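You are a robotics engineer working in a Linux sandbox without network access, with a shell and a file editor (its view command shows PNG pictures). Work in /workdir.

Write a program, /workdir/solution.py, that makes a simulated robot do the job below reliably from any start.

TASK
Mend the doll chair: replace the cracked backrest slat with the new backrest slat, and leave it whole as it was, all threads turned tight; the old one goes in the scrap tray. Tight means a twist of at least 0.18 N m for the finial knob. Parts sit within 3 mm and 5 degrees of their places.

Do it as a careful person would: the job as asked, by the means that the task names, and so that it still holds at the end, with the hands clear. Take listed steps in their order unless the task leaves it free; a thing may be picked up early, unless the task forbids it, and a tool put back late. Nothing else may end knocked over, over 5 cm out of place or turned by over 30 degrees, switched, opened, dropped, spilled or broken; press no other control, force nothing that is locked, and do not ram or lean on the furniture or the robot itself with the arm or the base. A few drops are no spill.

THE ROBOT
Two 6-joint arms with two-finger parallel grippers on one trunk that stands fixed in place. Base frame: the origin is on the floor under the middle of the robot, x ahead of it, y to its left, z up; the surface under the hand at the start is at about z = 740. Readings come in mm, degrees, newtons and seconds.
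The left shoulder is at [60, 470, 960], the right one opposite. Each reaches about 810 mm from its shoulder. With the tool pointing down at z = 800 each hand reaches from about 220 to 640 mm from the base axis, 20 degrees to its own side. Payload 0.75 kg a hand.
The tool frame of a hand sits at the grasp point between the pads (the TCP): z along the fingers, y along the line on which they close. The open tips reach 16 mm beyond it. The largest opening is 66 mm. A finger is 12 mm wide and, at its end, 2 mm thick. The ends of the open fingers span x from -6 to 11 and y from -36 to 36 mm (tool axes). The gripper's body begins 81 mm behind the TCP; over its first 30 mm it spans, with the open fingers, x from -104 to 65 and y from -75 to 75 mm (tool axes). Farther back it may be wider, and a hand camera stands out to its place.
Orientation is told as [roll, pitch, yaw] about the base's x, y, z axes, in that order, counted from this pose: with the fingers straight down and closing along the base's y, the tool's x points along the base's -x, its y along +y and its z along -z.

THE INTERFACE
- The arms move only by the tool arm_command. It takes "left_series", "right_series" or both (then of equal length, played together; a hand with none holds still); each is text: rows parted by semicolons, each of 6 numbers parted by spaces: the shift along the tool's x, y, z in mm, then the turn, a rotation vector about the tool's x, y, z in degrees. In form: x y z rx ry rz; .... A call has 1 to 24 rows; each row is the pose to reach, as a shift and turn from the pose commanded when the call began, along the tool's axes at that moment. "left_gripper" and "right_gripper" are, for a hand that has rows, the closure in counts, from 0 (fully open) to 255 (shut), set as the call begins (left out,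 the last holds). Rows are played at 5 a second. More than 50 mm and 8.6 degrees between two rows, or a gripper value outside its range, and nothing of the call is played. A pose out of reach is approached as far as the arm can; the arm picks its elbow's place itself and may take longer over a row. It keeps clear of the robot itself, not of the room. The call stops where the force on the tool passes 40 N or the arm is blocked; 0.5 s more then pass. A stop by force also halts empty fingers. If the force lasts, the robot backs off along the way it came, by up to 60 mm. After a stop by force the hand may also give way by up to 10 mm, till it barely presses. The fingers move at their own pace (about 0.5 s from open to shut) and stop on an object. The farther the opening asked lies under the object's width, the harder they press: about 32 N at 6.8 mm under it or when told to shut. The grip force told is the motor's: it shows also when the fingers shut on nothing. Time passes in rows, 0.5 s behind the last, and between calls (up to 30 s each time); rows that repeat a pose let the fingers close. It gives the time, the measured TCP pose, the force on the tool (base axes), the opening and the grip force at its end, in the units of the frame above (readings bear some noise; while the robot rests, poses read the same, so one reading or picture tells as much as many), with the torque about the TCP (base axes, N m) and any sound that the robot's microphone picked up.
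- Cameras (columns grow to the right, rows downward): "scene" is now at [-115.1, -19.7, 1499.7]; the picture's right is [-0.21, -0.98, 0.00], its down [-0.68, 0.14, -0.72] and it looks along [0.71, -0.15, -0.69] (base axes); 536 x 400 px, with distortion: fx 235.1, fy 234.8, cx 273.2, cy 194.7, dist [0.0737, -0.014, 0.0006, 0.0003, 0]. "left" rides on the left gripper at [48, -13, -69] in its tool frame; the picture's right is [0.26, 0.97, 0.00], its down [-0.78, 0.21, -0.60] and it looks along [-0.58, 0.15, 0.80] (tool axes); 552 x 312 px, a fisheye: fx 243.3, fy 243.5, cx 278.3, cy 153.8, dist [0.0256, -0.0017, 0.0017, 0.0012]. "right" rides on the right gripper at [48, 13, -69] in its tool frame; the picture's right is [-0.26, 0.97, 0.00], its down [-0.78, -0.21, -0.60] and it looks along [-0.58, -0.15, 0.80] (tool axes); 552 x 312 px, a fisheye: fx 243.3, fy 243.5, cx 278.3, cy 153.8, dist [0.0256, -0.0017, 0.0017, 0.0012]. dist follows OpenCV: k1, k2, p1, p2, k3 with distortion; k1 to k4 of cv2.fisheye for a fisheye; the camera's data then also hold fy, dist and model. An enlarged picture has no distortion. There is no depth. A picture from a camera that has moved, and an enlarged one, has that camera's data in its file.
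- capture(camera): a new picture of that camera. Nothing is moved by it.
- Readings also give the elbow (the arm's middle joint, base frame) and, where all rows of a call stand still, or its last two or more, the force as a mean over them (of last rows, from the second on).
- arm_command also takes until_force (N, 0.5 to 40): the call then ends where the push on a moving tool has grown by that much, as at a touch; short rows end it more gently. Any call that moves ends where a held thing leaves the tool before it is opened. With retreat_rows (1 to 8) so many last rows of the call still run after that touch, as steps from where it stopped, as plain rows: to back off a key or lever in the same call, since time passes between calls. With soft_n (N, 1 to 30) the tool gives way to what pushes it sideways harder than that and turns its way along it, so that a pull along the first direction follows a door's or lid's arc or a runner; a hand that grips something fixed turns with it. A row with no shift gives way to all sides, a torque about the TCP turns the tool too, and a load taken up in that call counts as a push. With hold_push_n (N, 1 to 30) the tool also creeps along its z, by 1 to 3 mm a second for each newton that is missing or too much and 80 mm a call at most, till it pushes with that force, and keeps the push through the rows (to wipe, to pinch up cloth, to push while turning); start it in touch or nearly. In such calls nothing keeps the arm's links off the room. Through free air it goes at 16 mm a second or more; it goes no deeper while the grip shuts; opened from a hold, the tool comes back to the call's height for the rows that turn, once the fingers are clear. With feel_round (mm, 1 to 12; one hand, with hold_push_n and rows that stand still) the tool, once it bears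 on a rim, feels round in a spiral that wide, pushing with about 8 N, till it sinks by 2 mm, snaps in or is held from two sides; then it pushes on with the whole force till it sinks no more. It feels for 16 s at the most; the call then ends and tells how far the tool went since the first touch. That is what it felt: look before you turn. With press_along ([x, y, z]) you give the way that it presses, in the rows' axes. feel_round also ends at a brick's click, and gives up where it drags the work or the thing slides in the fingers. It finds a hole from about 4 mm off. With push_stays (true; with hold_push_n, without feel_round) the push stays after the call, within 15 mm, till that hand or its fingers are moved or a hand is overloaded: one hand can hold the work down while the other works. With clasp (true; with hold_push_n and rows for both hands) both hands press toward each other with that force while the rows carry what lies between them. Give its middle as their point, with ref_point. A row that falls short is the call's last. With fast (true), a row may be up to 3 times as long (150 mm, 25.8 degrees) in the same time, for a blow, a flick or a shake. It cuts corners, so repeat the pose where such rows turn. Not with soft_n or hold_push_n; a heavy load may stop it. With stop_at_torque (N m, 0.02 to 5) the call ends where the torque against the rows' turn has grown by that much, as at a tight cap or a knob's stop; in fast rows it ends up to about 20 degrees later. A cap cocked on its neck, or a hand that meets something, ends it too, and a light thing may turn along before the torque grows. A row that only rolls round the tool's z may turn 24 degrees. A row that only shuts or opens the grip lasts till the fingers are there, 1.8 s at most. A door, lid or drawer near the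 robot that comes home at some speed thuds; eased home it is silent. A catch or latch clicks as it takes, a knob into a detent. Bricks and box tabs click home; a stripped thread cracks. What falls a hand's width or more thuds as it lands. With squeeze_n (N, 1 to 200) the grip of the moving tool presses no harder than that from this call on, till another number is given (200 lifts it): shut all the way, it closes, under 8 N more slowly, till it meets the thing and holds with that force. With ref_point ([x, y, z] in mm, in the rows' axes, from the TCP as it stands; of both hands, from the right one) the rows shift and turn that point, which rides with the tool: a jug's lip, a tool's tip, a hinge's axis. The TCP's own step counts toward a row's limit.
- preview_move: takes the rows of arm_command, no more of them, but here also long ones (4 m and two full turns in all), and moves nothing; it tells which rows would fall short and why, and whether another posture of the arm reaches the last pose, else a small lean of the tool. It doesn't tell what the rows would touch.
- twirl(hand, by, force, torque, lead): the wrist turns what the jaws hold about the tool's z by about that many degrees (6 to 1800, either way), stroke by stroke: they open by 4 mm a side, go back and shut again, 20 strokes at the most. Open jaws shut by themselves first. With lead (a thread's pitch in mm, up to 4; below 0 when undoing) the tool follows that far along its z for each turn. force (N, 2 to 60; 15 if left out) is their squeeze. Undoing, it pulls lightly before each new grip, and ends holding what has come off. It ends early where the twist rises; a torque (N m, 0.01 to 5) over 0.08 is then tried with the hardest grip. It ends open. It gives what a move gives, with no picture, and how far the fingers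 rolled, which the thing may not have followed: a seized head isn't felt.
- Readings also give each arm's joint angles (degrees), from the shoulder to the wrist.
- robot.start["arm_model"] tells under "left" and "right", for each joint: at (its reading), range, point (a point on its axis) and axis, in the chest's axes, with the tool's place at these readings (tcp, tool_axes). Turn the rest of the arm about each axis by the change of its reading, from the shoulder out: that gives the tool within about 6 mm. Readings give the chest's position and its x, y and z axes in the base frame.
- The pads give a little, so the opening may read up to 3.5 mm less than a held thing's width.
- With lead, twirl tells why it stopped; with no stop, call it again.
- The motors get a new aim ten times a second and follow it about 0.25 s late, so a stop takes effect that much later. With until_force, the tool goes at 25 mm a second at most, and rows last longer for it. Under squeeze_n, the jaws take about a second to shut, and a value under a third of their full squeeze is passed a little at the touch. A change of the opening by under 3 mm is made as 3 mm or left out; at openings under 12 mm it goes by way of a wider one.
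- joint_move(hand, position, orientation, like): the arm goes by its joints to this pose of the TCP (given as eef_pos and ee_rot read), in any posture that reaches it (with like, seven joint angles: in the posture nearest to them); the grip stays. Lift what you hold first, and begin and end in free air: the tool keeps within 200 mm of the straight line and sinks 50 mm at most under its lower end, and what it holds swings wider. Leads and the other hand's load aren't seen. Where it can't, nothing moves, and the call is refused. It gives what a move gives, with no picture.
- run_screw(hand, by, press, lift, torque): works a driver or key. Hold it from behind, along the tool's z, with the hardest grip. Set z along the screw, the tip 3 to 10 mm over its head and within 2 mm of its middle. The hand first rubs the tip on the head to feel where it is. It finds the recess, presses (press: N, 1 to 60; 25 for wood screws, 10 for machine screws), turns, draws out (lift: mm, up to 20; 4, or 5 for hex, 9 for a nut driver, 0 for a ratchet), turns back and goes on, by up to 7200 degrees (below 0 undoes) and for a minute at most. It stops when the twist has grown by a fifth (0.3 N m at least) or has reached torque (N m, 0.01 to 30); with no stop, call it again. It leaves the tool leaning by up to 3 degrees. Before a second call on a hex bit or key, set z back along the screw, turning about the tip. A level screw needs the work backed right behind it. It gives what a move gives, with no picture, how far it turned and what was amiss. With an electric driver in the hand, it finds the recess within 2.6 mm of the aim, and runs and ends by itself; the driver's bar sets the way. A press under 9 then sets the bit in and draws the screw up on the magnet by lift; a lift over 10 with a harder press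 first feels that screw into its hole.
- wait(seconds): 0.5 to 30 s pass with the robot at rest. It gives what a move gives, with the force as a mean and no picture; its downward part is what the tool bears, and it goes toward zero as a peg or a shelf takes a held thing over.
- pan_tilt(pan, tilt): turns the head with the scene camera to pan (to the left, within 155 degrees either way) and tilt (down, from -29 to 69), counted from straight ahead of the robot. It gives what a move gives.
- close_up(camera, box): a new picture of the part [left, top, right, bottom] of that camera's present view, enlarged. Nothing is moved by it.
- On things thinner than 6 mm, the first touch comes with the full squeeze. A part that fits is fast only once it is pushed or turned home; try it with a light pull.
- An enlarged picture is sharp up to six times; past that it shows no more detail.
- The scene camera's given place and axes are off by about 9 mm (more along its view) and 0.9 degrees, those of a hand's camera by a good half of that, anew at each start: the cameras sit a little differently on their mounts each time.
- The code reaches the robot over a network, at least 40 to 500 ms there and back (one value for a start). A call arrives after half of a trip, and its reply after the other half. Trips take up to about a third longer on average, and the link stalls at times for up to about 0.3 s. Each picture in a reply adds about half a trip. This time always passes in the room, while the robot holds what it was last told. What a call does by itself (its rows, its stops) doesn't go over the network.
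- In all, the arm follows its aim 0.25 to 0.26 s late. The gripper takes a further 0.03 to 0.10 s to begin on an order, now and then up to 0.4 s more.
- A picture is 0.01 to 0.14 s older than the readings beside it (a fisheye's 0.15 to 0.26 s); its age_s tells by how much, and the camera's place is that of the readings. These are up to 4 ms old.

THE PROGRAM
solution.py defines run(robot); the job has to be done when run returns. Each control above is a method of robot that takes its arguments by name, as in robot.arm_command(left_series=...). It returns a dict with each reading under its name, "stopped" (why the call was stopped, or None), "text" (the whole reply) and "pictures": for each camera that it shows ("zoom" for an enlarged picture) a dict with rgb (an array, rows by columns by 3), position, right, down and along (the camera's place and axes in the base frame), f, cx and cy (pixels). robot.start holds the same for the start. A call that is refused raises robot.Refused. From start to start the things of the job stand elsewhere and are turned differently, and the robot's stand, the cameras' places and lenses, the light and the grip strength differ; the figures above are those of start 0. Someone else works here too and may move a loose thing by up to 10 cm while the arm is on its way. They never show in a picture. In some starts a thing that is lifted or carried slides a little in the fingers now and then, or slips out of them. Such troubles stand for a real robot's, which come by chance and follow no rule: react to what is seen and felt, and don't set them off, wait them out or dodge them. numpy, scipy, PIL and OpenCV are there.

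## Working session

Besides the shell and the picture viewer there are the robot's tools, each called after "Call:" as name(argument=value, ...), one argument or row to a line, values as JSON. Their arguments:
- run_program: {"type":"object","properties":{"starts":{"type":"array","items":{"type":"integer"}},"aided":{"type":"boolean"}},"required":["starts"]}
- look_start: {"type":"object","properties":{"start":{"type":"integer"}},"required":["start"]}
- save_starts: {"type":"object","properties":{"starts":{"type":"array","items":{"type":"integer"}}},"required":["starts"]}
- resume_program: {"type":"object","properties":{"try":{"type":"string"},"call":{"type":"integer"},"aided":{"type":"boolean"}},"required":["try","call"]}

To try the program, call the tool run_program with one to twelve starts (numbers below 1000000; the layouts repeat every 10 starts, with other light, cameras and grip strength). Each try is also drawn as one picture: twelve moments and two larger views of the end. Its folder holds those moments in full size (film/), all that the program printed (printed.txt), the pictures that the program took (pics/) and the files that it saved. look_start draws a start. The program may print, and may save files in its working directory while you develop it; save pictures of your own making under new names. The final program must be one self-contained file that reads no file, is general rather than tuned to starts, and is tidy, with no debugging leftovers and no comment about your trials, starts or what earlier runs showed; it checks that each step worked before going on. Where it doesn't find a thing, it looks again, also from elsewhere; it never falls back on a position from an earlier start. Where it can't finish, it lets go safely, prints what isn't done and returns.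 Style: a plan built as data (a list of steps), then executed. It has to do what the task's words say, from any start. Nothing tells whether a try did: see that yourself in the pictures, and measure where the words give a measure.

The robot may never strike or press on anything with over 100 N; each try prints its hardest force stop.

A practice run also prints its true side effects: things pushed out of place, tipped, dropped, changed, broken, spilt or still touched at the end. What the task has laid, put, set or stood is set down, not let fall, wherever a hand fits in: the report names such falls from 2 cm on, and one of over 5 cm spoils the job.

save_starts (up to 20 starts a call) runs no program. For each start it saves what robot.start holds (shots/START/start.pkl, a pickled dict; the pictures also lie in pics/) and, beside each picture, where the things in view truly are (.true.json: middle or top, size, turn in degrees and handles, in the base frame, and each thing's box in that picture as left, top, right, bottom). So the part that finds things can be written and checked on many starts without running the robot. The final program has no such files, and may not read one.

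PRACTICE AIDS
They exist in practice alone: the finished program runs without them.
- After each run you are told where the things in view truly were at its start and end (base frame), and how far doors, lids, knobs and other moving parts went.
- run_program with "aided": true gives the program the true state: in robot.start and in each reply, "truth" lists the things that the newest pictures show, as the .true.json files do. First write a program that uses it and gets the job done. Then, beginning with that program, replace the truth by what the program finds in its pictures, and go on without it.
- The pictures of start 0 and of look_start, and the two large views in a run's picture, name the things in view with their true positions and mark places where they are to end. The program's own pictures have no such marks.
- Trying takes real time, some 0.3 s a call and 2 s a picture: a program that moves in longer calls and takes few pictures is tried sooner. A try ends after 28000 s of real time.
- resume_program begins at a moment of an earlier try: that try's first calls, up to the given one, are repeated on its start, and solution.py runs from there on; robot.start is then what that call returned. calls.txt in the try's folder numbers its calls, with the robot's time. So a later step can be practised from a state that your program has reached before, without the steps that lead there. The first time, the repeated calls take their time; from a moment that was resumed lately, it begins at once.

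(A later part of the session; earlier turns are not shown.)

Call:
run_program(
  starts=[20,21,22,23],
  aided=true,
)

```text
start 20: the program ran to its end; ended at 667 s after 369 calls; force stops 0; side effects: none; picture: runs/025_start20/film.png
truly, at the start (base frame, mm): doll chair middle [397.0, -81.0, 864.0], turned -111.0 degrees; backrest slat middle [297.0, -301.0, 763.0], turned -79.0 degrees; backrest slat middle [457.0, -103.0, 937.0], turned -111.0 degrees; crest rail middle [457.0, -103.0, 977.0], turned -111.0 degrees; finial knob middle [483.0, -33.0, 998.0], turned -111.0 degrees; finial knob middle [430.0, -174.0, 998.0], turned -111.0 degrees; cracked backrest slat middle [457.0, -103.0, 891.0], turned -111.0 degrees; doll scrap top [522.0, -321.0, 744.0], turned -97.0 degrees; long spacer middle [346.0, 444.0, 750.0], turned 1.0 degrees; long spacer middle [348.0, 373.0, 750.0], turned -180.0 degrees; short spacer middle [322.0, 302.0, 750.0], turned 0.0 degrees; long spacer middle [482.0, 443.0, 750.0], turned 179.0 degrees
truly, at the end (base frame, mm): doll chair middle [396.0, -95.0, 864.0], turned 163.0 degrees; backrest slat middle [378.0, -156.0, 891.0], turned 163.0 degrees; backrest slat middle [377.0, -156.0, 937.0], turned 163.0 degrees; crest rail middle [378.0, -157.0, 977.0], turned 164.0 degrees; finial knob middle [332.0, -541.0, 757.0], turned -22.0 degrees; finial knob middle [305.0, -135.0, 1003.0], turned -173.0 degrees; cracked backrest slat middle [521.0, -316.0, 767.0], turned -7.0 degrees; doll scrap top [522.0, -321.0, 744.0], turned -97.0 degrees; short spacer middle [414.0, 301.0, 750.0], turned 2.0 degrees; short spacer middle [506.0, 302.0, 750.0], turned -1.0 degrees; short spacer middle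 [322.0, 302.0, 750.0], turned 0.0 degrees; short spacer middle [596.0, 301.0, 750.0], turned -2.0 degrees; scrap tray middle [522.0, -321.0, 755.0], turned -97.0 degrees; long spacer middle [484.0, 372.0, 750.0], turned -1.0 degrees; long spacer middle [348.0, 373.0, 750.0], turned -180.0 degrees; short spacer middle [596.0, 372.0, 750.0], turned 1.0 degrees
1 done: put the rail back
  v048 c317 t598 search15 ok | right knob r28/33 d[0.1 -0.1 0.1 -0.1 -0.  0.4]
  v049 c320 t602 look ok | right knob r67/75 d[-0.1 0.1 -0.1 -0. -0.1 0. ]
     settle 3 [-0.5  0.   0.1 -0.  -0.   0.1];     sink [ 0.6  2.  -0.3 -0.  -0.   0. ] F [0.7, -0.3, 1.5]
  v050 c331 t623 look ok | chair r76/76,s130/138,l79/79 d[-0.1 0. -0.1 0.1 -0. -0. ] | right knob r56/66,s17/17,l27/30 d[0.4 -0.2 0. -0.8 -0.8 0.2] rel[77.  0.6 276.8 -1.1 -0.9 -0.2]
     settle 2 [-0.5 -0.6 -0.2  0.1  0.  -0.1];  v051 c336 t628 look ok | chair r77/77,s125/130,l79/79 d[-0.2 0.1 0.2 0.  0. -0. ] | right knob r52/58,s11/11,l27/29 d[-0.1 -0. -0.1 -0.1 0.  0.4] rel[75.3  0.5 256.6 -0.3 -0.1  0.4]
     sink [0.1 0.4 0.5 0.3 0.1 0.3] F [0.6, -0.6, 1.7]
  v052 c340 t630 look ok | chair r77/77,s124/129,l80/80 d[0.3 -0.1 -0.1 -0. -0.1 -0. ] | right knob r53/58,s9/11,l26/29 d[0. -0. -0. -0. -0.1 -0.1] rel[75.1 -0.6 253.4 -0.3 -0.2  0.2]
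     sink [-0.4 -0.5  2.1 -0.4 -0.  -0.2] F [-0.5, -1.2, 9.4]
  v053 c344 t633 look ok | chair r66/66,s127/128,l83/83 d[-0.  0.4 -0.  0.  0.1 0.1] | right knob r53/58,s10/12,l26/29 d[0.2 -0.1 0.1 -0.3 -0.8 -0.3] rel[75.3  0.1 247.2 -0.  -0.7 -0.5]
   r315:q159,T0.07,o23.0  v054 c352 t649 look FAIL | chair r59/59,s145/148,l148/150 d[3.4 0.9 -0.5 -0.  0. -1.1] | right knob s2/20 d[-0.4 0. -1.6 -0.  0. -0. ] rel[77.  -66.3  18.9 -177.9  -0.   0.3]
trouble with 'put the right knob back': the chair or the right knob is not where it should be
  v055 c357 t654 look FAIL | chair r60/60,s147/150,l148/150 d[3.4 0.5 -0.7 -0.1 0.1 -1.1] | right knob s2/20 d[-0.4 0.1 -1.6 0.  0. -0. ] rel[77.  -66.3  18.9 -177.9  -0.   0.3]
trouble with 'put the right knob back': the chair or the right knob is not where it should be
  v056 c362 t658 look FAIL | chair r59/60,s145/148,l147/149 d[3.1 0.6 -0.4 -0.1 0.1 -1.1] | right knob s2/20 d[-0.4 0. -1.5 -0.  0. -0. ] rel[77.  -66.3  18.8 -177.9  -0.   0.3]
trouble with 'put the right knob back': the chair or the right knob is not where it should be
  v057 c367 t663 look FAIL | chair r58/59,s146/149,l148/150 d[3.1 0.8 -0.4 -0.  0.1 -1.1] | right knob s2/20 d[-0.4 0.1 -1.6 0.  0. -0. ] rel[77.  -66.4  18.9 -177.9  -0.   0.3]
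trouble with 'put the right knob back': the chair or the right knob is not where it should be
not done: put the right knob back
not done: tighten the right knob
not done: put the left knob back
not done: tighten the left knob
not done: put the chair back where it stood
not done: clear the hands

start 21: the program ran to its end; ended at 80 s after 38 calls; force stops 0; side effects: none; picture: runs/025_start21/film.png
truly, at the start (base frame, mm): doll chair middle [382.0, -89.0, 864.0], turned -58.0 degrees; backrest slat middle [338.0, -323.0, 763.0], turned -64.0 degrees; backrest slat middle [437.0, -56.0, 937.0], turned -58.0 degrees; crest rail middle [437.0, -56.0, 977.0], turned -58.0 degrees; finial knob middle [397.0, 8.0, 998.0], turned -58.0 degrees; finial knob middle [476.0, -120.0, 998.0], turned -58.0 degrees; cracked backrest slat middle [437.0, -56.0, 891.0], turned -58.0 degrees; doll scrap top [503.0, -326.0, 744.0], turned -82.0 degrees; long spacer middle [346.0, 444.0, 750.0], turned 1.0 degrees; long spacer middle [348.0, 373.0, 750.0], turned -180.0 degrees; scrap tray middle [503.0, -326.0, 755.0], turned -82.0 degrees; short spacer middle [322.0, 302.0, 750.0], turned 0.0 degrees; long spacer middle [482.0, 443.0, 750.0], turned 179.0 degrees
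truly, at the end (base frame, mm): doll chair middle [382.0, -89.0, 864.0], turned -58.0 degrees; backrest slat middle [338.0, -323.0, 763.0], turned -64.0 degrees; backrest slat middle [437.0, -56.0, 937.0], turned -58.0 degrees; crest rail middle [437.0, -56.0, 977.0], turned -58.0 degrees; finial knob middle [397.0, 8.0, 998.0], turned -58.0 degrees; finial knob middle [476.0, -120.0, 998.0], turned -58.0 degrees; cracked backrest slat middle [437.0, -56.0, 891.0], turned -58.0 degrees; doll scrap top [503.0, -326.0, 744.0], turned -82.0 degrees; long spacer middle [348.0, 373.0, 750.0], turned -180.0 degrees; short spacer middle [322.0, 302.0, 750.0], turned 0.0 degrees; long spacer middle [346.0, 444.0, 750.0], turned 1.0 degrees; short spacer middle [414.0, 301.0, 750.0], turned 2.0 degrees; scrap tray middle [503.0, -326.0, 755.0], turned -82.0 degrees; long spacer middle [484.0, 372.0, 750.0], turned -1.0 degrees; long spacer middle [482.0, 443.0, 750.0], turned 179.0 degrees; short spacer middle [506.0, 302.0, 750.0], turned -1.0 degrees
  v001 c5 t7 search380 ok | chair s117/118 d[-206.8 -12.3  0.  -0.   0.1  32.1]

== step 1 call 5 t 7 real 17 done: find the chair
    sight right 0.9
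    sight right 0.97
    sight right 0.98
    sight right 0.95
    sight right 0.95
    sight right 0.93
    cal [ 0.    0.26 -0.81 -0.68 -2.9  -0.1 ] [-0.13 -5.31 -5.39  0.02  0.23  0.28] floor 740.3 res [0.24 0.46 0.18 0.13 0.49 0.13]

== step 2 call 17 t 35 real 58 done: learn how the right arm's readings err
  v002 c22 t43 search380 ok | tray s58/63 d[78.8 88.  -0.2 -0.3 -0.3 -82.4]
  v003 c24 t46 search380 ok | new slat s33/34 d[72.9 -77.5  0.3  0.1  0.  25.4]

== step 3 call 26 t 50 real 79 done: find the cracked slat, the new slat and the scrap tray
trouble with 'turn the chair toward both hands': the right arm does not reach [ 452.  -54. 1021.]
trouble with 'turn the chair toward both hands': the right arm does not reach [ 452.  -54. 1021.]
trouble with 'turn the chair toward both hands': the right arm does not reach [ 452.  -54. 1021.]
trouble with 'turn the chair toward both hands': the right arm does not reach [ 452.  -54. 1021.]
not done: turn the chair toward both hands
not done: unscrew the left knob
not done: lay the left knob aside
not done: unscrew the right knob
not done: lay the right knob aside
not done: lay the rail aside
not done: lay the sound slat aside
not done: put the cracked slat in the scrap tray
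not done: fit the new slat
not done: put the sound slat back
not done: put the rail back
not done: put the right knob back
not done: tighten the right knob
not done: put the left knob back
not done: tighten the left knob
not done: put the chair back where it stood
not done: clear the hands

start 22: the program ran to its end; ended at 639 s after 350 calls; force stops 0; side effects: none; picture: runs/025_start22/film.png
truly, at the start (base frame, mm): doll chair middle [387.0, -103.0, 864.0], turned -80.0 degrees; backrest slat middle [318.0, -327.0, 763.0], turned -103.0 degrees; backrest slat middle [450.0, -92.0, 937.0], turned -80.0 degrees; crest rail middle [450.0, -92.0, 977.0], turned -80.0 degrees; finial knob middle [437.0, -18.0, 998.0], turned -80.0 degrees; finial knob middle [463.0, -166.0, 998.0], turned -80.0 degrees; cracked backrest slat middle [450.0, -92.0, 891.0], turned -80.0 degrees; doll scrap top [478.0, -355.0, 744.0], turned -55.0 degrees; long spacer middle [346.0, 444.0, 750.0], turned 1.0 degrees; long spacer middle [482.0, 443.0, 750.0], turned 179.0 degrees; long spacer middle [348.0, 373.0, 750.0], turned -180.0 degrees; long spacer middle [484.0, 372.0, 750.0], turned -1.0 degrees; short spacer middle [414.0, 301.0, 750.0], turned 2.0 degrees; short spacer middle [322.0, 302.0, 750.0], turned 0.0 degrees; seat slat middle [382.0, 666.0, 750.0], turned -90.0 degrees; short spacer middle [594.0, 443.0, 750.0], turned 0.0 degrees
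truly, at the end (base frame, mm): doll chair middle [397.0, -75.0, 864.0], turned 167.0 degrees; backrest slat middle [382.0, -138.0, 891.0], turned 167.0 degrees; backrest slat middle [382.0, -138.0, 937.0], turned 167.0 degrees; crest rail middle [557.0, -553.0, 756.0], turned -179.0 degrees; finial knob middle [570.0, -477.0, 757.0], turned 159.0 degrees; finial knob middle [345.0, -482.0, 757.0], turned -112.0 degrees; cracked backrest slat middle [479.0, -353.0, 767.0], turned -145.0 degrees; doll scrap top [478.0, -355.0, 744.0], turned -55.0 degrees; short spacer middle [414.0, 301.0, 750.0], turned 2.0 degrees; short spacer middle [506.0, 302.0, 750.0], turned -1.0 degrees; short spacer middle [322.0, 302.0, 750.0], turned 0.0 degrees; scrap tray middle [478.0, -355.0, 755.0], turned -55.0 degrees; short spacer middle [596.0, 301.0, 750.0], turned -2.0 degrees; long spacer middle [484.0, 372.0, 750.0], turned -1.0 degrees; long spacer middle [348.0, 373.0, 750.0], turned -180.0 degrees; short spacer middle [596.0, 372.0, 750.0], turned 1.0 degrees
hair r23/31,s147/153,l112/124 d[-3.5 -2.2 0.9 -0.1 0.1 0. ] | new slat r102/106,s32/32,l74/78 d[0.8 0.2 0.2 -0.  0.2 0.1] rel[0.8  0.2 128.2 -0.  0.2  0.1]

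== step 12 call 296 t 562 real 1073 done: fit the new slat
  v040 c298 t567 search15 ok | sound slat r69/71 d[1.1 -0.5 0.5 -0.6 -0.1 0.1]
  v041 c301 t571 look ok | sound slat r168/178 d[-1.3 0.7 -0.7 0. -0.3 -0.1]
     settle 2 [-0.7 -2.  -0.9  0.4  0.1 -0.2];     sink [-1.7 -0.4 -2.   0.3  0.2 -0.3] F [0.1, -0.3, 1.3]
  v042 c311 t588 look ok | chair r31/33,s178/185,l110/118 d[2.1 -0.1 0.2 -0. -0.  0.3] | sound slat r57/57,s47/49,l117/143 d[1. -0.1 0.2 -0.  0.2 -0.1] rel[-3.3 -0.3 265.1  1.2 -0.3  0.2]
     settle 5 [-0.2 -0.1 -0.3 -0.  -0.3 -0.1];  v043 c319 t601 look ok | chair r27/27,s174/185,l110/119 d[-1.1 -1.1 0.2 -0.  0.  0.5] | sound slat r57/57,s50/51,l121/144 d[0. -0.  0.2 0.1 -0. -0.2] rel[1.1  1. 256.7  0.  0.2 -0.8]
     settle 2 [-0.1  0.1 -0.  -0.1  0.1 -0.1];  v044 c324 t607 look ok | chair r27/27,s176/186,l111/119 d[0.6 0.2 0.  0.1 -0.1 0. ] | sound slat r57/57,s50/52,l116/142 d[0.4 0. -0.  0. -0.  0. ] rel[0.2  0. 256.9  0.  -0.1 -0.1]
     sink [ 0.5  0.9  1.9  0.2 -0.1 -0.1] F [1.8, 0.9, 0.8]
  v045 c328 t611 look ok | chair r14/14,s163/172,l106/115 d[0.3 -0.2 1.1 0.1 -0. -0.1] | sound slat r90/94,s43/51,l107/144 d[0.2 -1.3 0.8 -1.9 0.1 -0.1] rel[-0.3 -2. 226.5 -2.1  0.1 -0.1]
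     sink [-0.3 -0.1 -1.9  0.2  0.3  0. ] F [-1.3, -0.5, -1.1]
  v046 c332 t613 look ok | chair r2/6,s160/167,l100/107 d[-2.8 0.  0.2 -0.  0. -0.1] | sound slat r50/53,s45/46,l106/127 d[-2.8 0.3 0.3 0.7 0.2 -0.3] rel[0.4  0.2 210.3  0.5 -0.2 -0.2]
     sink [-0.1  0.6  2.1 -0.3  0.1  0.1] F [0.8, -1.8, 10.2]
  v047 c338 t620 look ok | chair r24/31,s155/164,l91/98 d[1.3 -0.4 0.3 -0.1 -0. -0.1] | sound slat r91/103,s54/55,l78/81 d[1. -1.1 0.2 -1.8 -0.1 -0.1] rel[1.  -1.1 174.2 -1.8 -0.1 -0.1]

== step 13 call 338 t 620 real 1166 done: put the sound slat back
trouble with 'put the rail back': the right arm does not reach [ 545. -569. 1060.]
trouble with 'put the rail back': the right arm does not reach [ 545. -569. 1060.]
trouble with 'put the rail back': the right arm does not reach [ 545. -569. 1060.]
trouble with 'put the rail back': the right arm does not reach [ 545. -569. 1060.]
not done: put the rail back
not done: put the right knob back
not done: tighten the right knob
not done: put the left knob back
not done: tighten the left knob
not done: put the chair back where it stood
not done: clear the hands

start 23: the program ran to its end; ended at 642 s after 370 calls; force stops 0; side effects: none; picture: runs/025_start23/film.png
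truly, at the start (base frame, mm): doll chair middle [361.0, -61.0, 864.0], turned -87.0 degrees; backrest slat middle [361.0, -267.0, 763.0], turned -55.0 degrees; backrest slat middle [425.0, -58.0, 937.0], turned -87.0 degrees; crest rail middle [425.0, -58.0, 977.0], turned -87.0 degrees; finial knob middle [421.0, 17.0, 998.0], turned -87.0 degrees; finial knob middle [429.0, -133.0, 998.0], turned -87.0 degrees; cracked backrest slat middle [425.0, -58.0, 891.0], turned -87.0 degrees; doll scrap top [537.0, -359.0, 744.0], turned -124.0 degrees; short spacer middle [322.0, 302.0, 750.0], turned 0.0 degrees
truly, at the end (base frame, mm): doll chair middle [391.0, -83.0, 864.0], turned 165.0 degrees; backrest slat middle [375.0, -145.0, 891.0], turned -15.0 degrees; backrest slat middle [374.0, -144.0, 937.0], turned 165.0 degrees; crest rail middle [374.0, -144.0, 977.0], turned -15.0 degrees; finial knob middle [519.0, -480.0, 757.0], turned -111.0 degrees; finial knob middle [302.0, -125.0, 1003.0], turned -170.0 degrees; cracked backrest slat middle [537.0, -359.0, 767.0], turned -31.0 degrees; doll scrap top [537.0, -359.0, 744.0], turned -124.0 degrees; short spacer middle [414.0, 301.0, 750.0], turned 2.0 degrees; short spacer middle [506.0, 302.0, 750.0], turned -1.0 degrees; short spacer middle [322.0, 302.0, 750.0], turned 0.0 degrees; short spacer middle [596.0, 301.0, 750.0], turned -2.0 degrees; long spacer middle [484.0, 372.0, 750.0], turned -1.0 degrees; long spacer middle [348.0, 373.0, 750.0], turned -180.0 degrees; short spacer middle [596.0, 372.0, 750.0], turned 1.0 degrees
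316 t 574 real 1060 done: put the rail back
  v048 c318 t578 search15 ok | right knob r28/36 d[0.3 -1.2 1.1 -0.1 0.1 -0.1]
  v049 c321 t582 look ok | right knob r68/74 d[-0.8 1.5 -0.9 -0.4 -0.2 0. ]
     settle 2 [ 0.9  0.3  0.5 -0.1  0.  -0.4];     sink [-0.1  0.9 -0.7  0.1  0.3 -0.5] F [-0.7, -0.2, 1.3]
  v050 c331 t599 look ok | chair r67/67,s125/128,l90/93 d[-0.6 -1.5 -0.5 -0.2 -0.  0. ] | right knob r43/51,s8/10,l28/30 d[0.3 -0.3 -0.2 -0.4 -0.8 -1.2] rel[77.4  1. 271.6  0.4  0.4 -0.4]
     settle 3 [ 0.3 -0.5 -0.2 -0.1 -0.2 -0.2];  v051 c337 t606 look ok | chair r63/64,s123/126,l91/96 d[-0.6 -0.4 -0. -0.1 0.1 -0. ] | right knob r45/51,s10/11,l26/29 d[0.1 0.2 -1.5 0.4 -0.8 -0.2] rel[74.9  0.7 255.5  0.5 -0.7 -0.4]
     sink [-1.2  0.9 -2.3 -0.2  0.6 -0.1] F [1.4, 1.1, 0.8]
  v052 c341 t608 look ok | chair r66/66,s118/121,l97/100 d[0.2 0.1 0.1 -0. -0.  0. ] | right knob r45/51,s9/11,l27/30 d[0.  0. -0.  0. -0.2 0.2] rel[76.6 -0.5 250.6  0.4 -0.8  0.1]
     sink [-0.5  0.8  1.7  0.3  0.2  0.3] F [1.1, 1.0, 8.8]
  v053 c345 t610 look ok | chair r64/64,s118/121,l100/102 d[1. -0.9 -0.3 -0.1 -0.1 -0.2] | right knob r45/51,s9/9,l27/31 d[0.3 0.  0.1 0.2 -0.6 -0.2] rel[75.3  0.2 247.1 -0.  -0.8  0.3]
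   r315:q161,T0.1,o24.7  v054 c353 t625 look FAIL | chair r60/60,s140/144,l162/169 d[-0.4 1.5 0.2 0.  0.2 -1.2] | right knob s0/18 d[0. -0. 20. 0. 0. 0.] rel[69.3 -72.   5.4 -179.6  -0.   2.9]
trouble with 'put the right knob back': the chair or the right knob is not where it should be
  v055 c358 t630 look FAIL | chair r58/59,s139/143,l162/169 d[-0.5 1.9 0.2 0.1 0.2 -1.2] | right knob s0/18 d[0. -0. 20. 0. 0. 0.] rel[69.3 -72.   5.4 -179.6  -0.   2.9]
trouble with 'put the right knob back': the chair or the right knob is not where it should be
  v056 c363 t634 look FAIL | chair r57/58,s138/144,l162/169 d[-0.5 1.2 0.1 0.  0.2 -1.2] | right knob s0/18 d[-0. -0. 20. -0. 0. -0.] rel[69.3 -72.   5.5 -179.6  -0.   2.9]
trouble with 'put the right knob back': the chair or the right knob is not where it should be
  v057 c368 t638 look FAIL | chair r58/59,s137/142,l159/166 d[-0.7 1.4 -0.  0.1 0.2 -1.2] | right knob s0/18 d[0. -0. 20. 0. 0. 0.] rel[69.3 -72.   5.4 -179.6  -0.   2.9]
trouble with 'put the right knob back': the chair or the right knob is not where it should be
not done: put the right knob back
not done: tighten the right knob
not done: put the left knob back
not done: tighten the left knob
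not done: put the chair back where it stood
not done: clear the hands
```

```bash
cd /workdir/runs; for s in 20 22 23; do echo "--- $s"; grep -E "trouble|FAIL|STOP|== step|\[call|search140|search380|search260" 025_start$s/printed.txt | sed 's/.*== step/== step/' | cut -c1-150 | head -32; done; grep -h -o "settle [0-9]" 025_start2*/printed.txt | sort | uniq -c
```

```text
--- 20
  v001 c5 t6 search380 ok | chair s91/104 d[-144.2  40.5  -0.   0.1  0.1 -21. ]
== step 1 call 5 t 6 real 15 done: find the chair
== step 2 call 17 t 29 real 54 done: learn how the right arm's readings err
  v002 c22 t34 search380 ok | tray s55/64 d[65.1 93.5 -0.6 -0.3 0.3 83.8]
  v003 c24 t37 search380 ok | new slat s36/36 d[48.5 -132.2  -0.7  0.1  0.  11.5]
== step 3 call 26 t 40 real 72 done: find the cracked slat, the new slat and the scrap tray
== step 4 call 41 t 70 real 137 done: turn the chair toward both hands
== step 5 call 72 t 164 real 348 done: unscrew the left knob
== step 6 call 85 t 188 real 413 done: lay the left knob aside
== step 7 call 114 t 274 real 630 done: unscrew the right knob
== step 8 call 128 t 301 real 693 done: lay the right knob aside
== step 9 call 156 t 347 real 769 done: lay the rail aside
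== step 10 call 182 t 391 real 827 done: lay the sound slat aside
== step 11 call 209 t 443 real 884 done: put the cracked slat in the scrap tray
== step 12 call 244 t 494 real 950 done: fit the new slat
== step 13 call 277 t 539 real 1018 done: put the sound slat back
== step 14 call 315 t 594 real 1101 done: put the rail back
   r315:q159,T0.07,o23.0  v054 c352 t649 look FAIL | chair r59/59,s145/148,l148/150 d[3.4 0.9 -0.5 -0.  0. -1.1] | right knob s2/20 d[-0.4 0. -1.6 -0.
trouble with 'put the right knob back': the chair or the right knob is not where it should be
  v055 c357 t654 look FAIL | chair r60/60,s147/150,l148/150 d[3.4 0.5 -0.7 -0.1 0.1 -1.1] | right knob s2/20 d[-0.4 0.1 -1.6 0.  0. -0. ] rel[77.  -66
trouble with 'put the right knob back': the chair or the right knob is not where it should be
  v056 c362 t658 look FAIL | chair r59/60,s145/148,l147/149 d[3.1 0.6 -0.4 -0.1 0.1 -1.1] | right knob s2/20 d[-0.4 0. -1.5 -0.  0. -0. ] rel[77.  -66
trouble with 'put the right knob back': the chair or the right knob is not where it should be
  v057 c367 t663 look FAIL | chair r58/59,s146/149,l148/150 d[3.1 0.8 -0.4 -0.  0.1 -1.1] | right knob s2/20 d[-0.4 0.1 -1.6 0.  0. -0. ] rel[77.  -66
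trouble with 'put the right knob back': the chair or the right knob is not where it should be
--- 22
  v001 c5 t6 search380 ok | chair s106/108 d[-147.1  11.1  -0.3  -0.1  -0.1  10.8]
== step 1 call 5 t 6 real 16 done: find the chair
== step 2 call 17 t 28 real 51 done: learn how the right arm's readings err
  v002 c22 t33 search380 ok | tray s51/66 d[119.3 58.1 -0.8 -0.4  0.2 -56.1]
  v003 c24 t35 search380 ok | new slat s37/37 d[88.1 -102.1  -0.7  0.1  0.  -14. ]
== step 3 call 26 t 38 real 71 done: find the cracked slat, the new slat and the scrap tray
== step 4 call 42 t 69 real 138 done: turn the chair toward both hands
   r-315:q-146,T-0.08,o24.6   r-315:q-146,T-0.08,o24.6   r-270:q-146,T-0.03,o24.6   r-270:q-146,T-0.08,o24.6   r-270:q-146,T-0.06,o24.6   r-315:q-146,
   r-90:q50,T0.03,o0.0trouble with 'unscrew the left knob': the fingers have lost the knob
== step 5 call 92 t 205 real 441 done: unscrew the left knob
== step 6 call 106 t 230 real 506 done: lay the left knob aside
== step 7 call 136 t 317 real 714 done: unscrew the right knob
== step 8 call 150 t 342 real 779 done: lay the right knob aside
== step 9 call 179 t 388 real 838 done: lay the rail aside
== step 10 call 206 t 432 real 888 done: lay the sound slat aside
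== step 11 call 234 t 483 real 948 done: put the cracked slat in the scrap tray
trouble with 'fit the new slat': the new slat did not enter
== step 12 call 296 t 562 real 1073 done: fit the new slat
== step 13 call 338 t 620 real 1166 done: put the sound slat back
trouble with 'put the rail back': the right arm does not reach [ 545. -569. 1060.]
trouble with 'put the rail back': the right arm does not reach [ 545. -569. 1060.]
trouble with 'put the rail back': the right arm does not reach [ 545. -569. 1060.]
trouble with 'put the rail back': the right arm does not reach [ 545. -569. 1060.]
--- 23
  v001 c5 t7 search380 ok | chair s93/93 d[-191.  -1.1  0.1  0.1  0.1  1.9]
== step 1 call 5 t 7 real 16 done: find the chair
== step 2 call 17 t 29 real 53 done: learn how the right arm's readings err
  v002 c22 t34 search380 ok | tray s50/61 d[125.5 108.4  0.2  0.1 -0.1 54.9]
  v003 c24 t36 search380 ok | new slat s32/35 d[28.5 -66.2  0.3  0.  -0.  33.3]
== step 3 call 26 t 39 real 70 done: find the cracked slat, the new slat and the scrap tray
== step 4 call 41 t 70 real 135 done: turn the chair toward both hands
== step 5 call 73 t 164 real 339 done: unscrew the left knob
== step 6 call 86 t 186 real 398 done: lay the left knob aside
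== step 7 call 114 t 269 real 595 done: unscrew the right knob
== step 8 call 128 t 294 real 661 done: lay the right knob aside
   [call 146 t 322.3 STOP stopped in row 8 (right hand): the held thing left the tool; the commanded pose is now the measured one heard: thud | stoppe
trouble with 'lay the rail aside': the right arm was stopped: stopped in row 8 (right hand): the held thing left the tool; the commanded pose is now t
== step 9 call 150 t 326 real 714 done: lay the rail aside
== step 10 call 176 t 366 real 776 done: lay the sound slat aside
== step 11 call 203 t 418 real 841 done: put the cracked slat in the scrap tray
== step 12 call 244 t 476 real 911 done: fit the new slat
== step 13 call 279 t 522 real 983 done: put the sound slat back
== step 14 call 316 t 574 real 1060 done: put the rail back
   r315:q161,T0.1,o24.7  v054 c353 t625 look FAIL | chair r60/60,s140/144,l162/169 d[-0.4 1.5 0.2 0.  0.2 -1.2] | right knob s0/18 d[0. -0. 20. 0. 0. 
trouble with 'put the right knob back': the chair or the right knob is not where it should be
  v055 c358 t630 look FAIL | chair r58/59,s139/143,l162/169 d[-0.5 1.9 0.2 0.1 0.2 -1.2] | right knob s0/18 d[0. -0. 20. 0. 0. 0.] rel[69.3 -72.   5.4
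trouble with 'put the right knob back': the chair or the right knob is not where it should be
  v056 c363 t634 look FAIL | chair r57/58,s138/144,l162/169 d[-0.5 1.2 0.1 0.  0.2 -1.2] | right knob s0/18 d[-0. -0. 20. -0. 0. -0.] rel[69.3 -72.   
trouble with 'put the right knob back': the chair or the right knob is not where it should be
  v057 c368 t638 look FAIL | chair r58/59,s137/142,l159/166 d[-0.7 1.4 -0.  0.1 0.2 -1.2] | right knob s0/18 d[0. -0. 20. 0. 0. 0.] rel[69.3 -72.   5.
trouble with 'put the right knob back': the chair or the right knob is not where it should be
      7 settle 1
     22 settle 2
     19 settle 3
      7 settle 4
      1 settle 5
      1 settle 6
```

View /workdir/runs/025_start22/film.png

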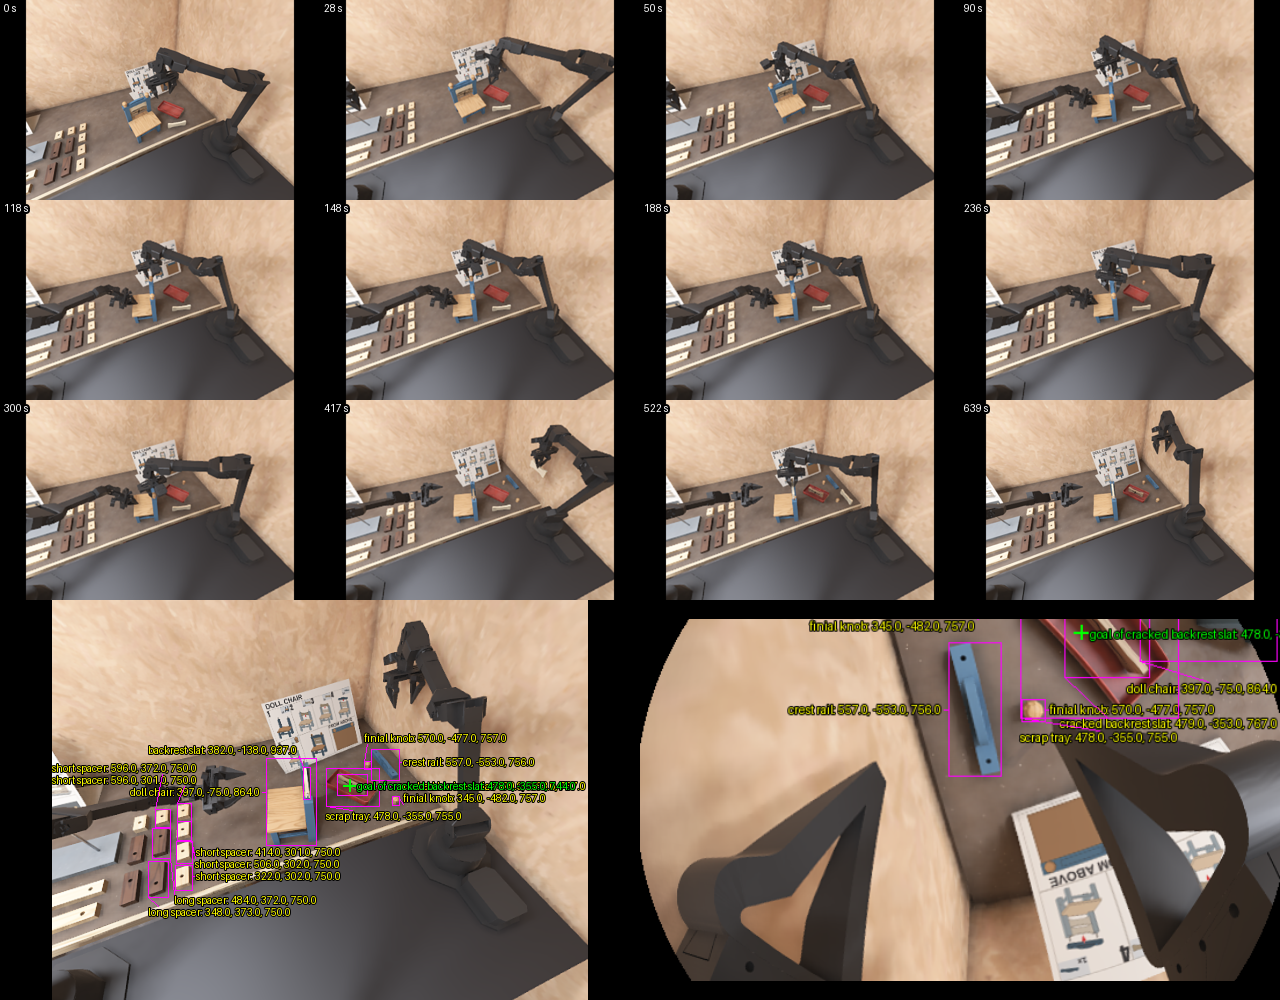

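```bash
cd /workdir/runs; sed -n '/step 4 call/,/step 5 call/p' 025_start22/printed.txt | cut -c1-420; echo; sed -n '/step 8 call/,/step 9 call/p' 025_start23/printed.txt | cut -c1-420; python3 - <<'E'
import pickle, numpy as np
for s,a,b in ((22,66,82),(23,140,150)):
    L=pickle.load(open(f'025_start{s}/log.pkl','rb'))
    for n,name,kw,r in L:
        if a<=n<=b:
            t=r.get('truth'); t=t['things'] if isinstance(t,dict) else (t or [])
            tt=[(x['name'][:6],x['centre'],x['yaw'],x['tilt']) for x in t if x['name'] in (('finial knob',) if s==22 else ('crest rail',))]
            if name=='arm_command': print(n, r['time'], len(kw.get('right_series','').split(';')), kw.get('right_gripper'), r['right_eef_pos'], r['right_opening'], r['right_finger_force'], r['right_ft_force'], tt)
            else: print(n,name,tt)
E
```

```text
== step 4 call 42 t 69 real 138 done: turn the chair toward both hands
    sight left 0.95
  v006 c50 t84 look ok | chair r15/15,s109/116 d[0.9 -0.4 0.4 0. -0.1 0. ] | left knob r45/58,s30/31 d[-0.5 0.2 0.5 -0.3 -0.1 -0.2] rel[-75.5 -0. 241.5 -0.3 -0.2 22.3]
     settle 3 [ 0.5 -0.8  1.4  0.2  0.2  0.1];     sink [-0.7 -0.8  0.6  0.5  0.1  0.1] F [6.1, 4.4, 2.8]
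   r-315:q-146,T-0.08,o24.6   r-315:q-146,T-0.08,o24.6   r-270:q-146,T-0.03,o24.6   r-270:q-146,T-0.08,o24.6   r-270:q-146,T-0.06,o24.6   r-315:q-146,T-0.06,o24.6   r-315:q-146,T-0.07,o24.8   r-315:q-146,T-0.03,o25.4   [call 72 t 162.6 STOP stopped in row 7 (right hand): the held thing left the tool; the commanded pose is now the measured one stopped in row 7 (right hand): the held thing left the tool; the commanded 
   r-90:q50,T0.03,o0.0trouble with 'unscrew the left knob': the fingers have lost the knob
  v007 c78 t169 look ok | chair r58/61,s101/122 d[-8.8 9.5 0.1 0.1 0.  2.3] | left knob r70/76,s27/30 d[0.2  0.1  5.5  0.2 -0.2 -18.6] rel[-75.3  0.1 247.  -0.1 -0.4  3.7]
     settle 4 [-0.4  0.8 -0.6 -0.  -0.1  0.2];     sink [-0.8  1.4 -1.3  0.1 -0.   0.2] F [6.1, 4.9, 0.5]
   r-270:q-131,T-0.02,o23.2   r-270:q-131,T-0.03,o24.6   r-264:q-125,T-0.01,o24.6  v008 c92 t205 look ok | chair r84/92,s95/107 d[0.7 -1.  0.2 -0.2 0. -0.7] | left knob r50/57,s15/18 d[-1.  0.2 1.8 0.2 -0.1 -0.9] rel[-73.4  1.4 272.1 -0.1 -0.1 177.1]

== step 5 call 92 t 205 real 441 done: unscrew the left knob

== step 8 call 128 t 294 real 661 done: lay the right knob aside
    sight left 0.9
  v014 c136 t306 look ok | chair r21/21,s125/132,l100/104 d[2.1 -0.9 0.9 -0.1 -0.  0.3] | rail r131/147,s70/70,l131/148 d[1.1 0.6 -1.4 -0.7 0.1 -0. ] rel[0.8  0.6 221.1  0.  0.  -0.1]
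     settle 1 [-0.  -0.2 -1.3 -0.1  0.4 -0. ];     sink [-0.7  1.2  1.3  0.1  0.3  0.1] F [0.0, 0.4, 1.0]
  v015 c143 t316 look ok | chair r11/11,s153/169,l112/117 d[0.9 1.1 0.2 0.2 -0. -0.1] | rail r110/119,s41/45,l164/173 d[0.4 0.  0.2 0.4 -0.  0.1] rel[-0.6 -2.3 262.2  0.2  0.1 -0.1]
   [call 146 t 322.3 STOP stopped in row 8 (right hand): the held thing left the tool; the commanded pose is now the measured one heard: thud | stopped in row 8 (right hand): the held thing left the tool; the commanded pose is now the measured one ]
trouble with 'lay the rail aside': the right arm was stopped: stopped in row 8 (right hand): the held thing left the tool; the commanded pose is now the measured one
  v016 c150 t326 search15 ok | rail r54/54 d[-11.2 -1.3  0.3 -0.2  0.  1. ]

== step 9 call 150 t 326 real 714 done: lay the rail aside
66 140.2 17 255 [454.3, -156.0, 1018.7] 24.6 32.6 [2.2, 0.3, 0.4] [('finial', [449.0, -152.0, 1003.0], 105.0, 0), ('finial', [304.0, -114.0, 998.0], 165.0, 0)]
67 144.2 16 108 [447.8, -150.1, 1019.2] 37.5 0.1 [-3.5, -2.4, -1.5] [('finial', [449.0, -152.0, 1003.0], 85.0, 0), ('finial', [304.0, -114.0, 998.0], 165.0, 0)]
68 148.4 17 255 [455.5, -155.5, 1019.8] 24.8 33.2 [5.5, 2.9, 2.4] [('finial', [451.0, -152.0, 1004.0], 37.0, 0), ('finial', [305.0, -115.0, 998.0], 166.0, 0)]
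69 152.3 16 108 [449.0, -149.7, 1018.3] 37.8 0.0 [-0.1, 0.5, 0.0] [('finial', [451.0, -152.0, 1004.0], 6.0, 0), ('finial', [305.0, -115.0, 998.0], 166.0, 0)]
70 156.5 17 255 [455.6, -155.1, 1018.9] 25.4 32.8 [5.2, 1.8, 1.1] [('finial', [452.0, -151.0, 1004.0], -41.0, 2), ('finial', [307.0, -116.0, 998.0], 167.0, 0)]
71 160.1 14 108 [447.6, -150.7, 1017.1] 38.3 0.2 [-0.2, -0.2, -0.3] [('finial', [453.0, -151.0, 1004.0], -98.0, 0), ('finial', [307.0, -116.0, 998.0], 167.0, 0)]
72 162.6 7 255 [439.9, -142.2, 1017.4] 0.0 22.9 [2.1, 1.3, 4.8] [('finial', [458.0, -153.0, 1004.0], -125.0, 0), ('finial', [311.0, -123.0, 998.0], 168.0, 0)]
73 163.9 3 185 [439.3, -141.5, 1017.6] 18.1 0.6 [2.2, 2.6, 4.4] [('finial', [458.0, -153.0, 1004.0], -121.0, 0), ('finial', [311.0, -123.0, 998.0], 168.0, 0)]
74 166.1 8 None [438.5, -142.8, 1063.7] 18.1 0.1 [-3.8, -3.2, -2.1] [('finial', [458.0, -153.0, 1004.0], -121.0, 0), ('finial', [311.0, -123.0, 998.0], 168.0, 0)]
75 167.8 5 89 [448.4, -150.9, 1065.4] 42.9 0.0 [-4.1, -2.2, -2.0] [('finial', [458.0, -153.0, 1004.0], -121.0, 0), ('finial', [311.0, -123.0, 998.0], 168.0, 0)]
76 169.0 3 None [450.4, -149.4, 1047.8] 42.9 0.0 [6.0, 4.3, 2.4] [('finial', [458.0, -153.0, 1004.0], -121.0, 0), ('finial', [311.0, -123.0, 998.0], 168.0, 0)]
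77 close_up [('finial', [458.0, -153.0, 1004.0], -121.0, 0), ('finial', [311.0, -123.0, 998.0], 168.0, 0)]
78 close_up [('finial', [458.0, -153.0, 1004.0], -121.0, 0), ('finial', [311.0, -123.0, 998.0], 168.0, 0)]
79 171.5 7 None [457.3, -159.3, 1045.4] 42.9 0.1 [-0.4, -0.4, -1.3] [('finial', [458.0, -153.0, 1004.0], -121.0, 0), ('finial', [311.0, -123.0, 998.0], 168.0, 0)]
80 174.1 10 None [455.8, -157.3, 1045.6] 42.9 0.0 [2.9, 1.4, 1.1] [('finial', [458.0, -153.0, 1004.0], -121.0, 0), ('finial', [311.0, -123.0, 998.0], 168.0, 0)]
81 176.6 10 None [459.0, -157.8, 1044.6] 42.9 0.0 [7.3, 4.9, 3.1] [('finial', [458.0, -153.0, 1004.0], -121.0, 0), ('finial', [311.0, -123.0, 998.0], 168.0, 0)]
82 179.2 10 None [456.5, -156.6, 1046.0] 42.9 0.0 [7.4, 4.9, 3.2] [('finial', [458.0, -153.0, 1004.0], -121.0, 0), ('finial', [311.0, -123.0, 998.0], 168.0, 0)]
140 316.1 13 None [375.9, -137.7, 1026.5] 27.1 32.0 [1.2, 1.8, 0.7] [('crest ', [378.0, -139.0, 1018.0], 166.0, 0)]
141 close_up [('crest ', [378.0, -139.0, 1018.0], 166.0, 0)]
142 close_up [('crest ', [378.0, -139.0, 1018.0], 166.0, 0)]
143 close_up [('crest ', [378.0, -139.0, 1018.0], 166.0, 0)]
144 319.9 12 None [374.1, -464.4, 1079.0] 27.1 31.8 [0.7, -0.4, -0.2] [('crest ', [371.0, -468.0, 1072.0], -179.0, 1)]
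145 close_up [('crest ', [371.0, -468.0, 1072.0], -179.0, 1)]
146 322.3 8 None [555.9, -556.9, 1056.8] 0.0 25.1 [1.3, -0.1, 1.2] [('crest ', [563.0, -556.0, 765.0], -178.0, 0)]
147 323.6 3 185 [555.9, -557.4, 1056.7] 18.0 0.1 [-1.0, 0.2, -0.3] [('crest ', [563.0, -556.0, 756.0], -179.0, 0)]
148 325.0 3 None [556.4, -556.8, 1063.5] 18.0 0.1 [3.0, -0.4, 1.7] [('crest ', [563.0, -556.0, 756.0], -179.0, 0)]
149 326.4 4 None [533.3, -558.3, 1064.3] 18.0 0.0 [-7.0, 0.9, -3.5] [('crest ', [563.0, -556.0, 756.0], -179.0, 0)]
150 close_up [('crest ', [563.0, -556.0, 756.0], -179.0, 0)]
```

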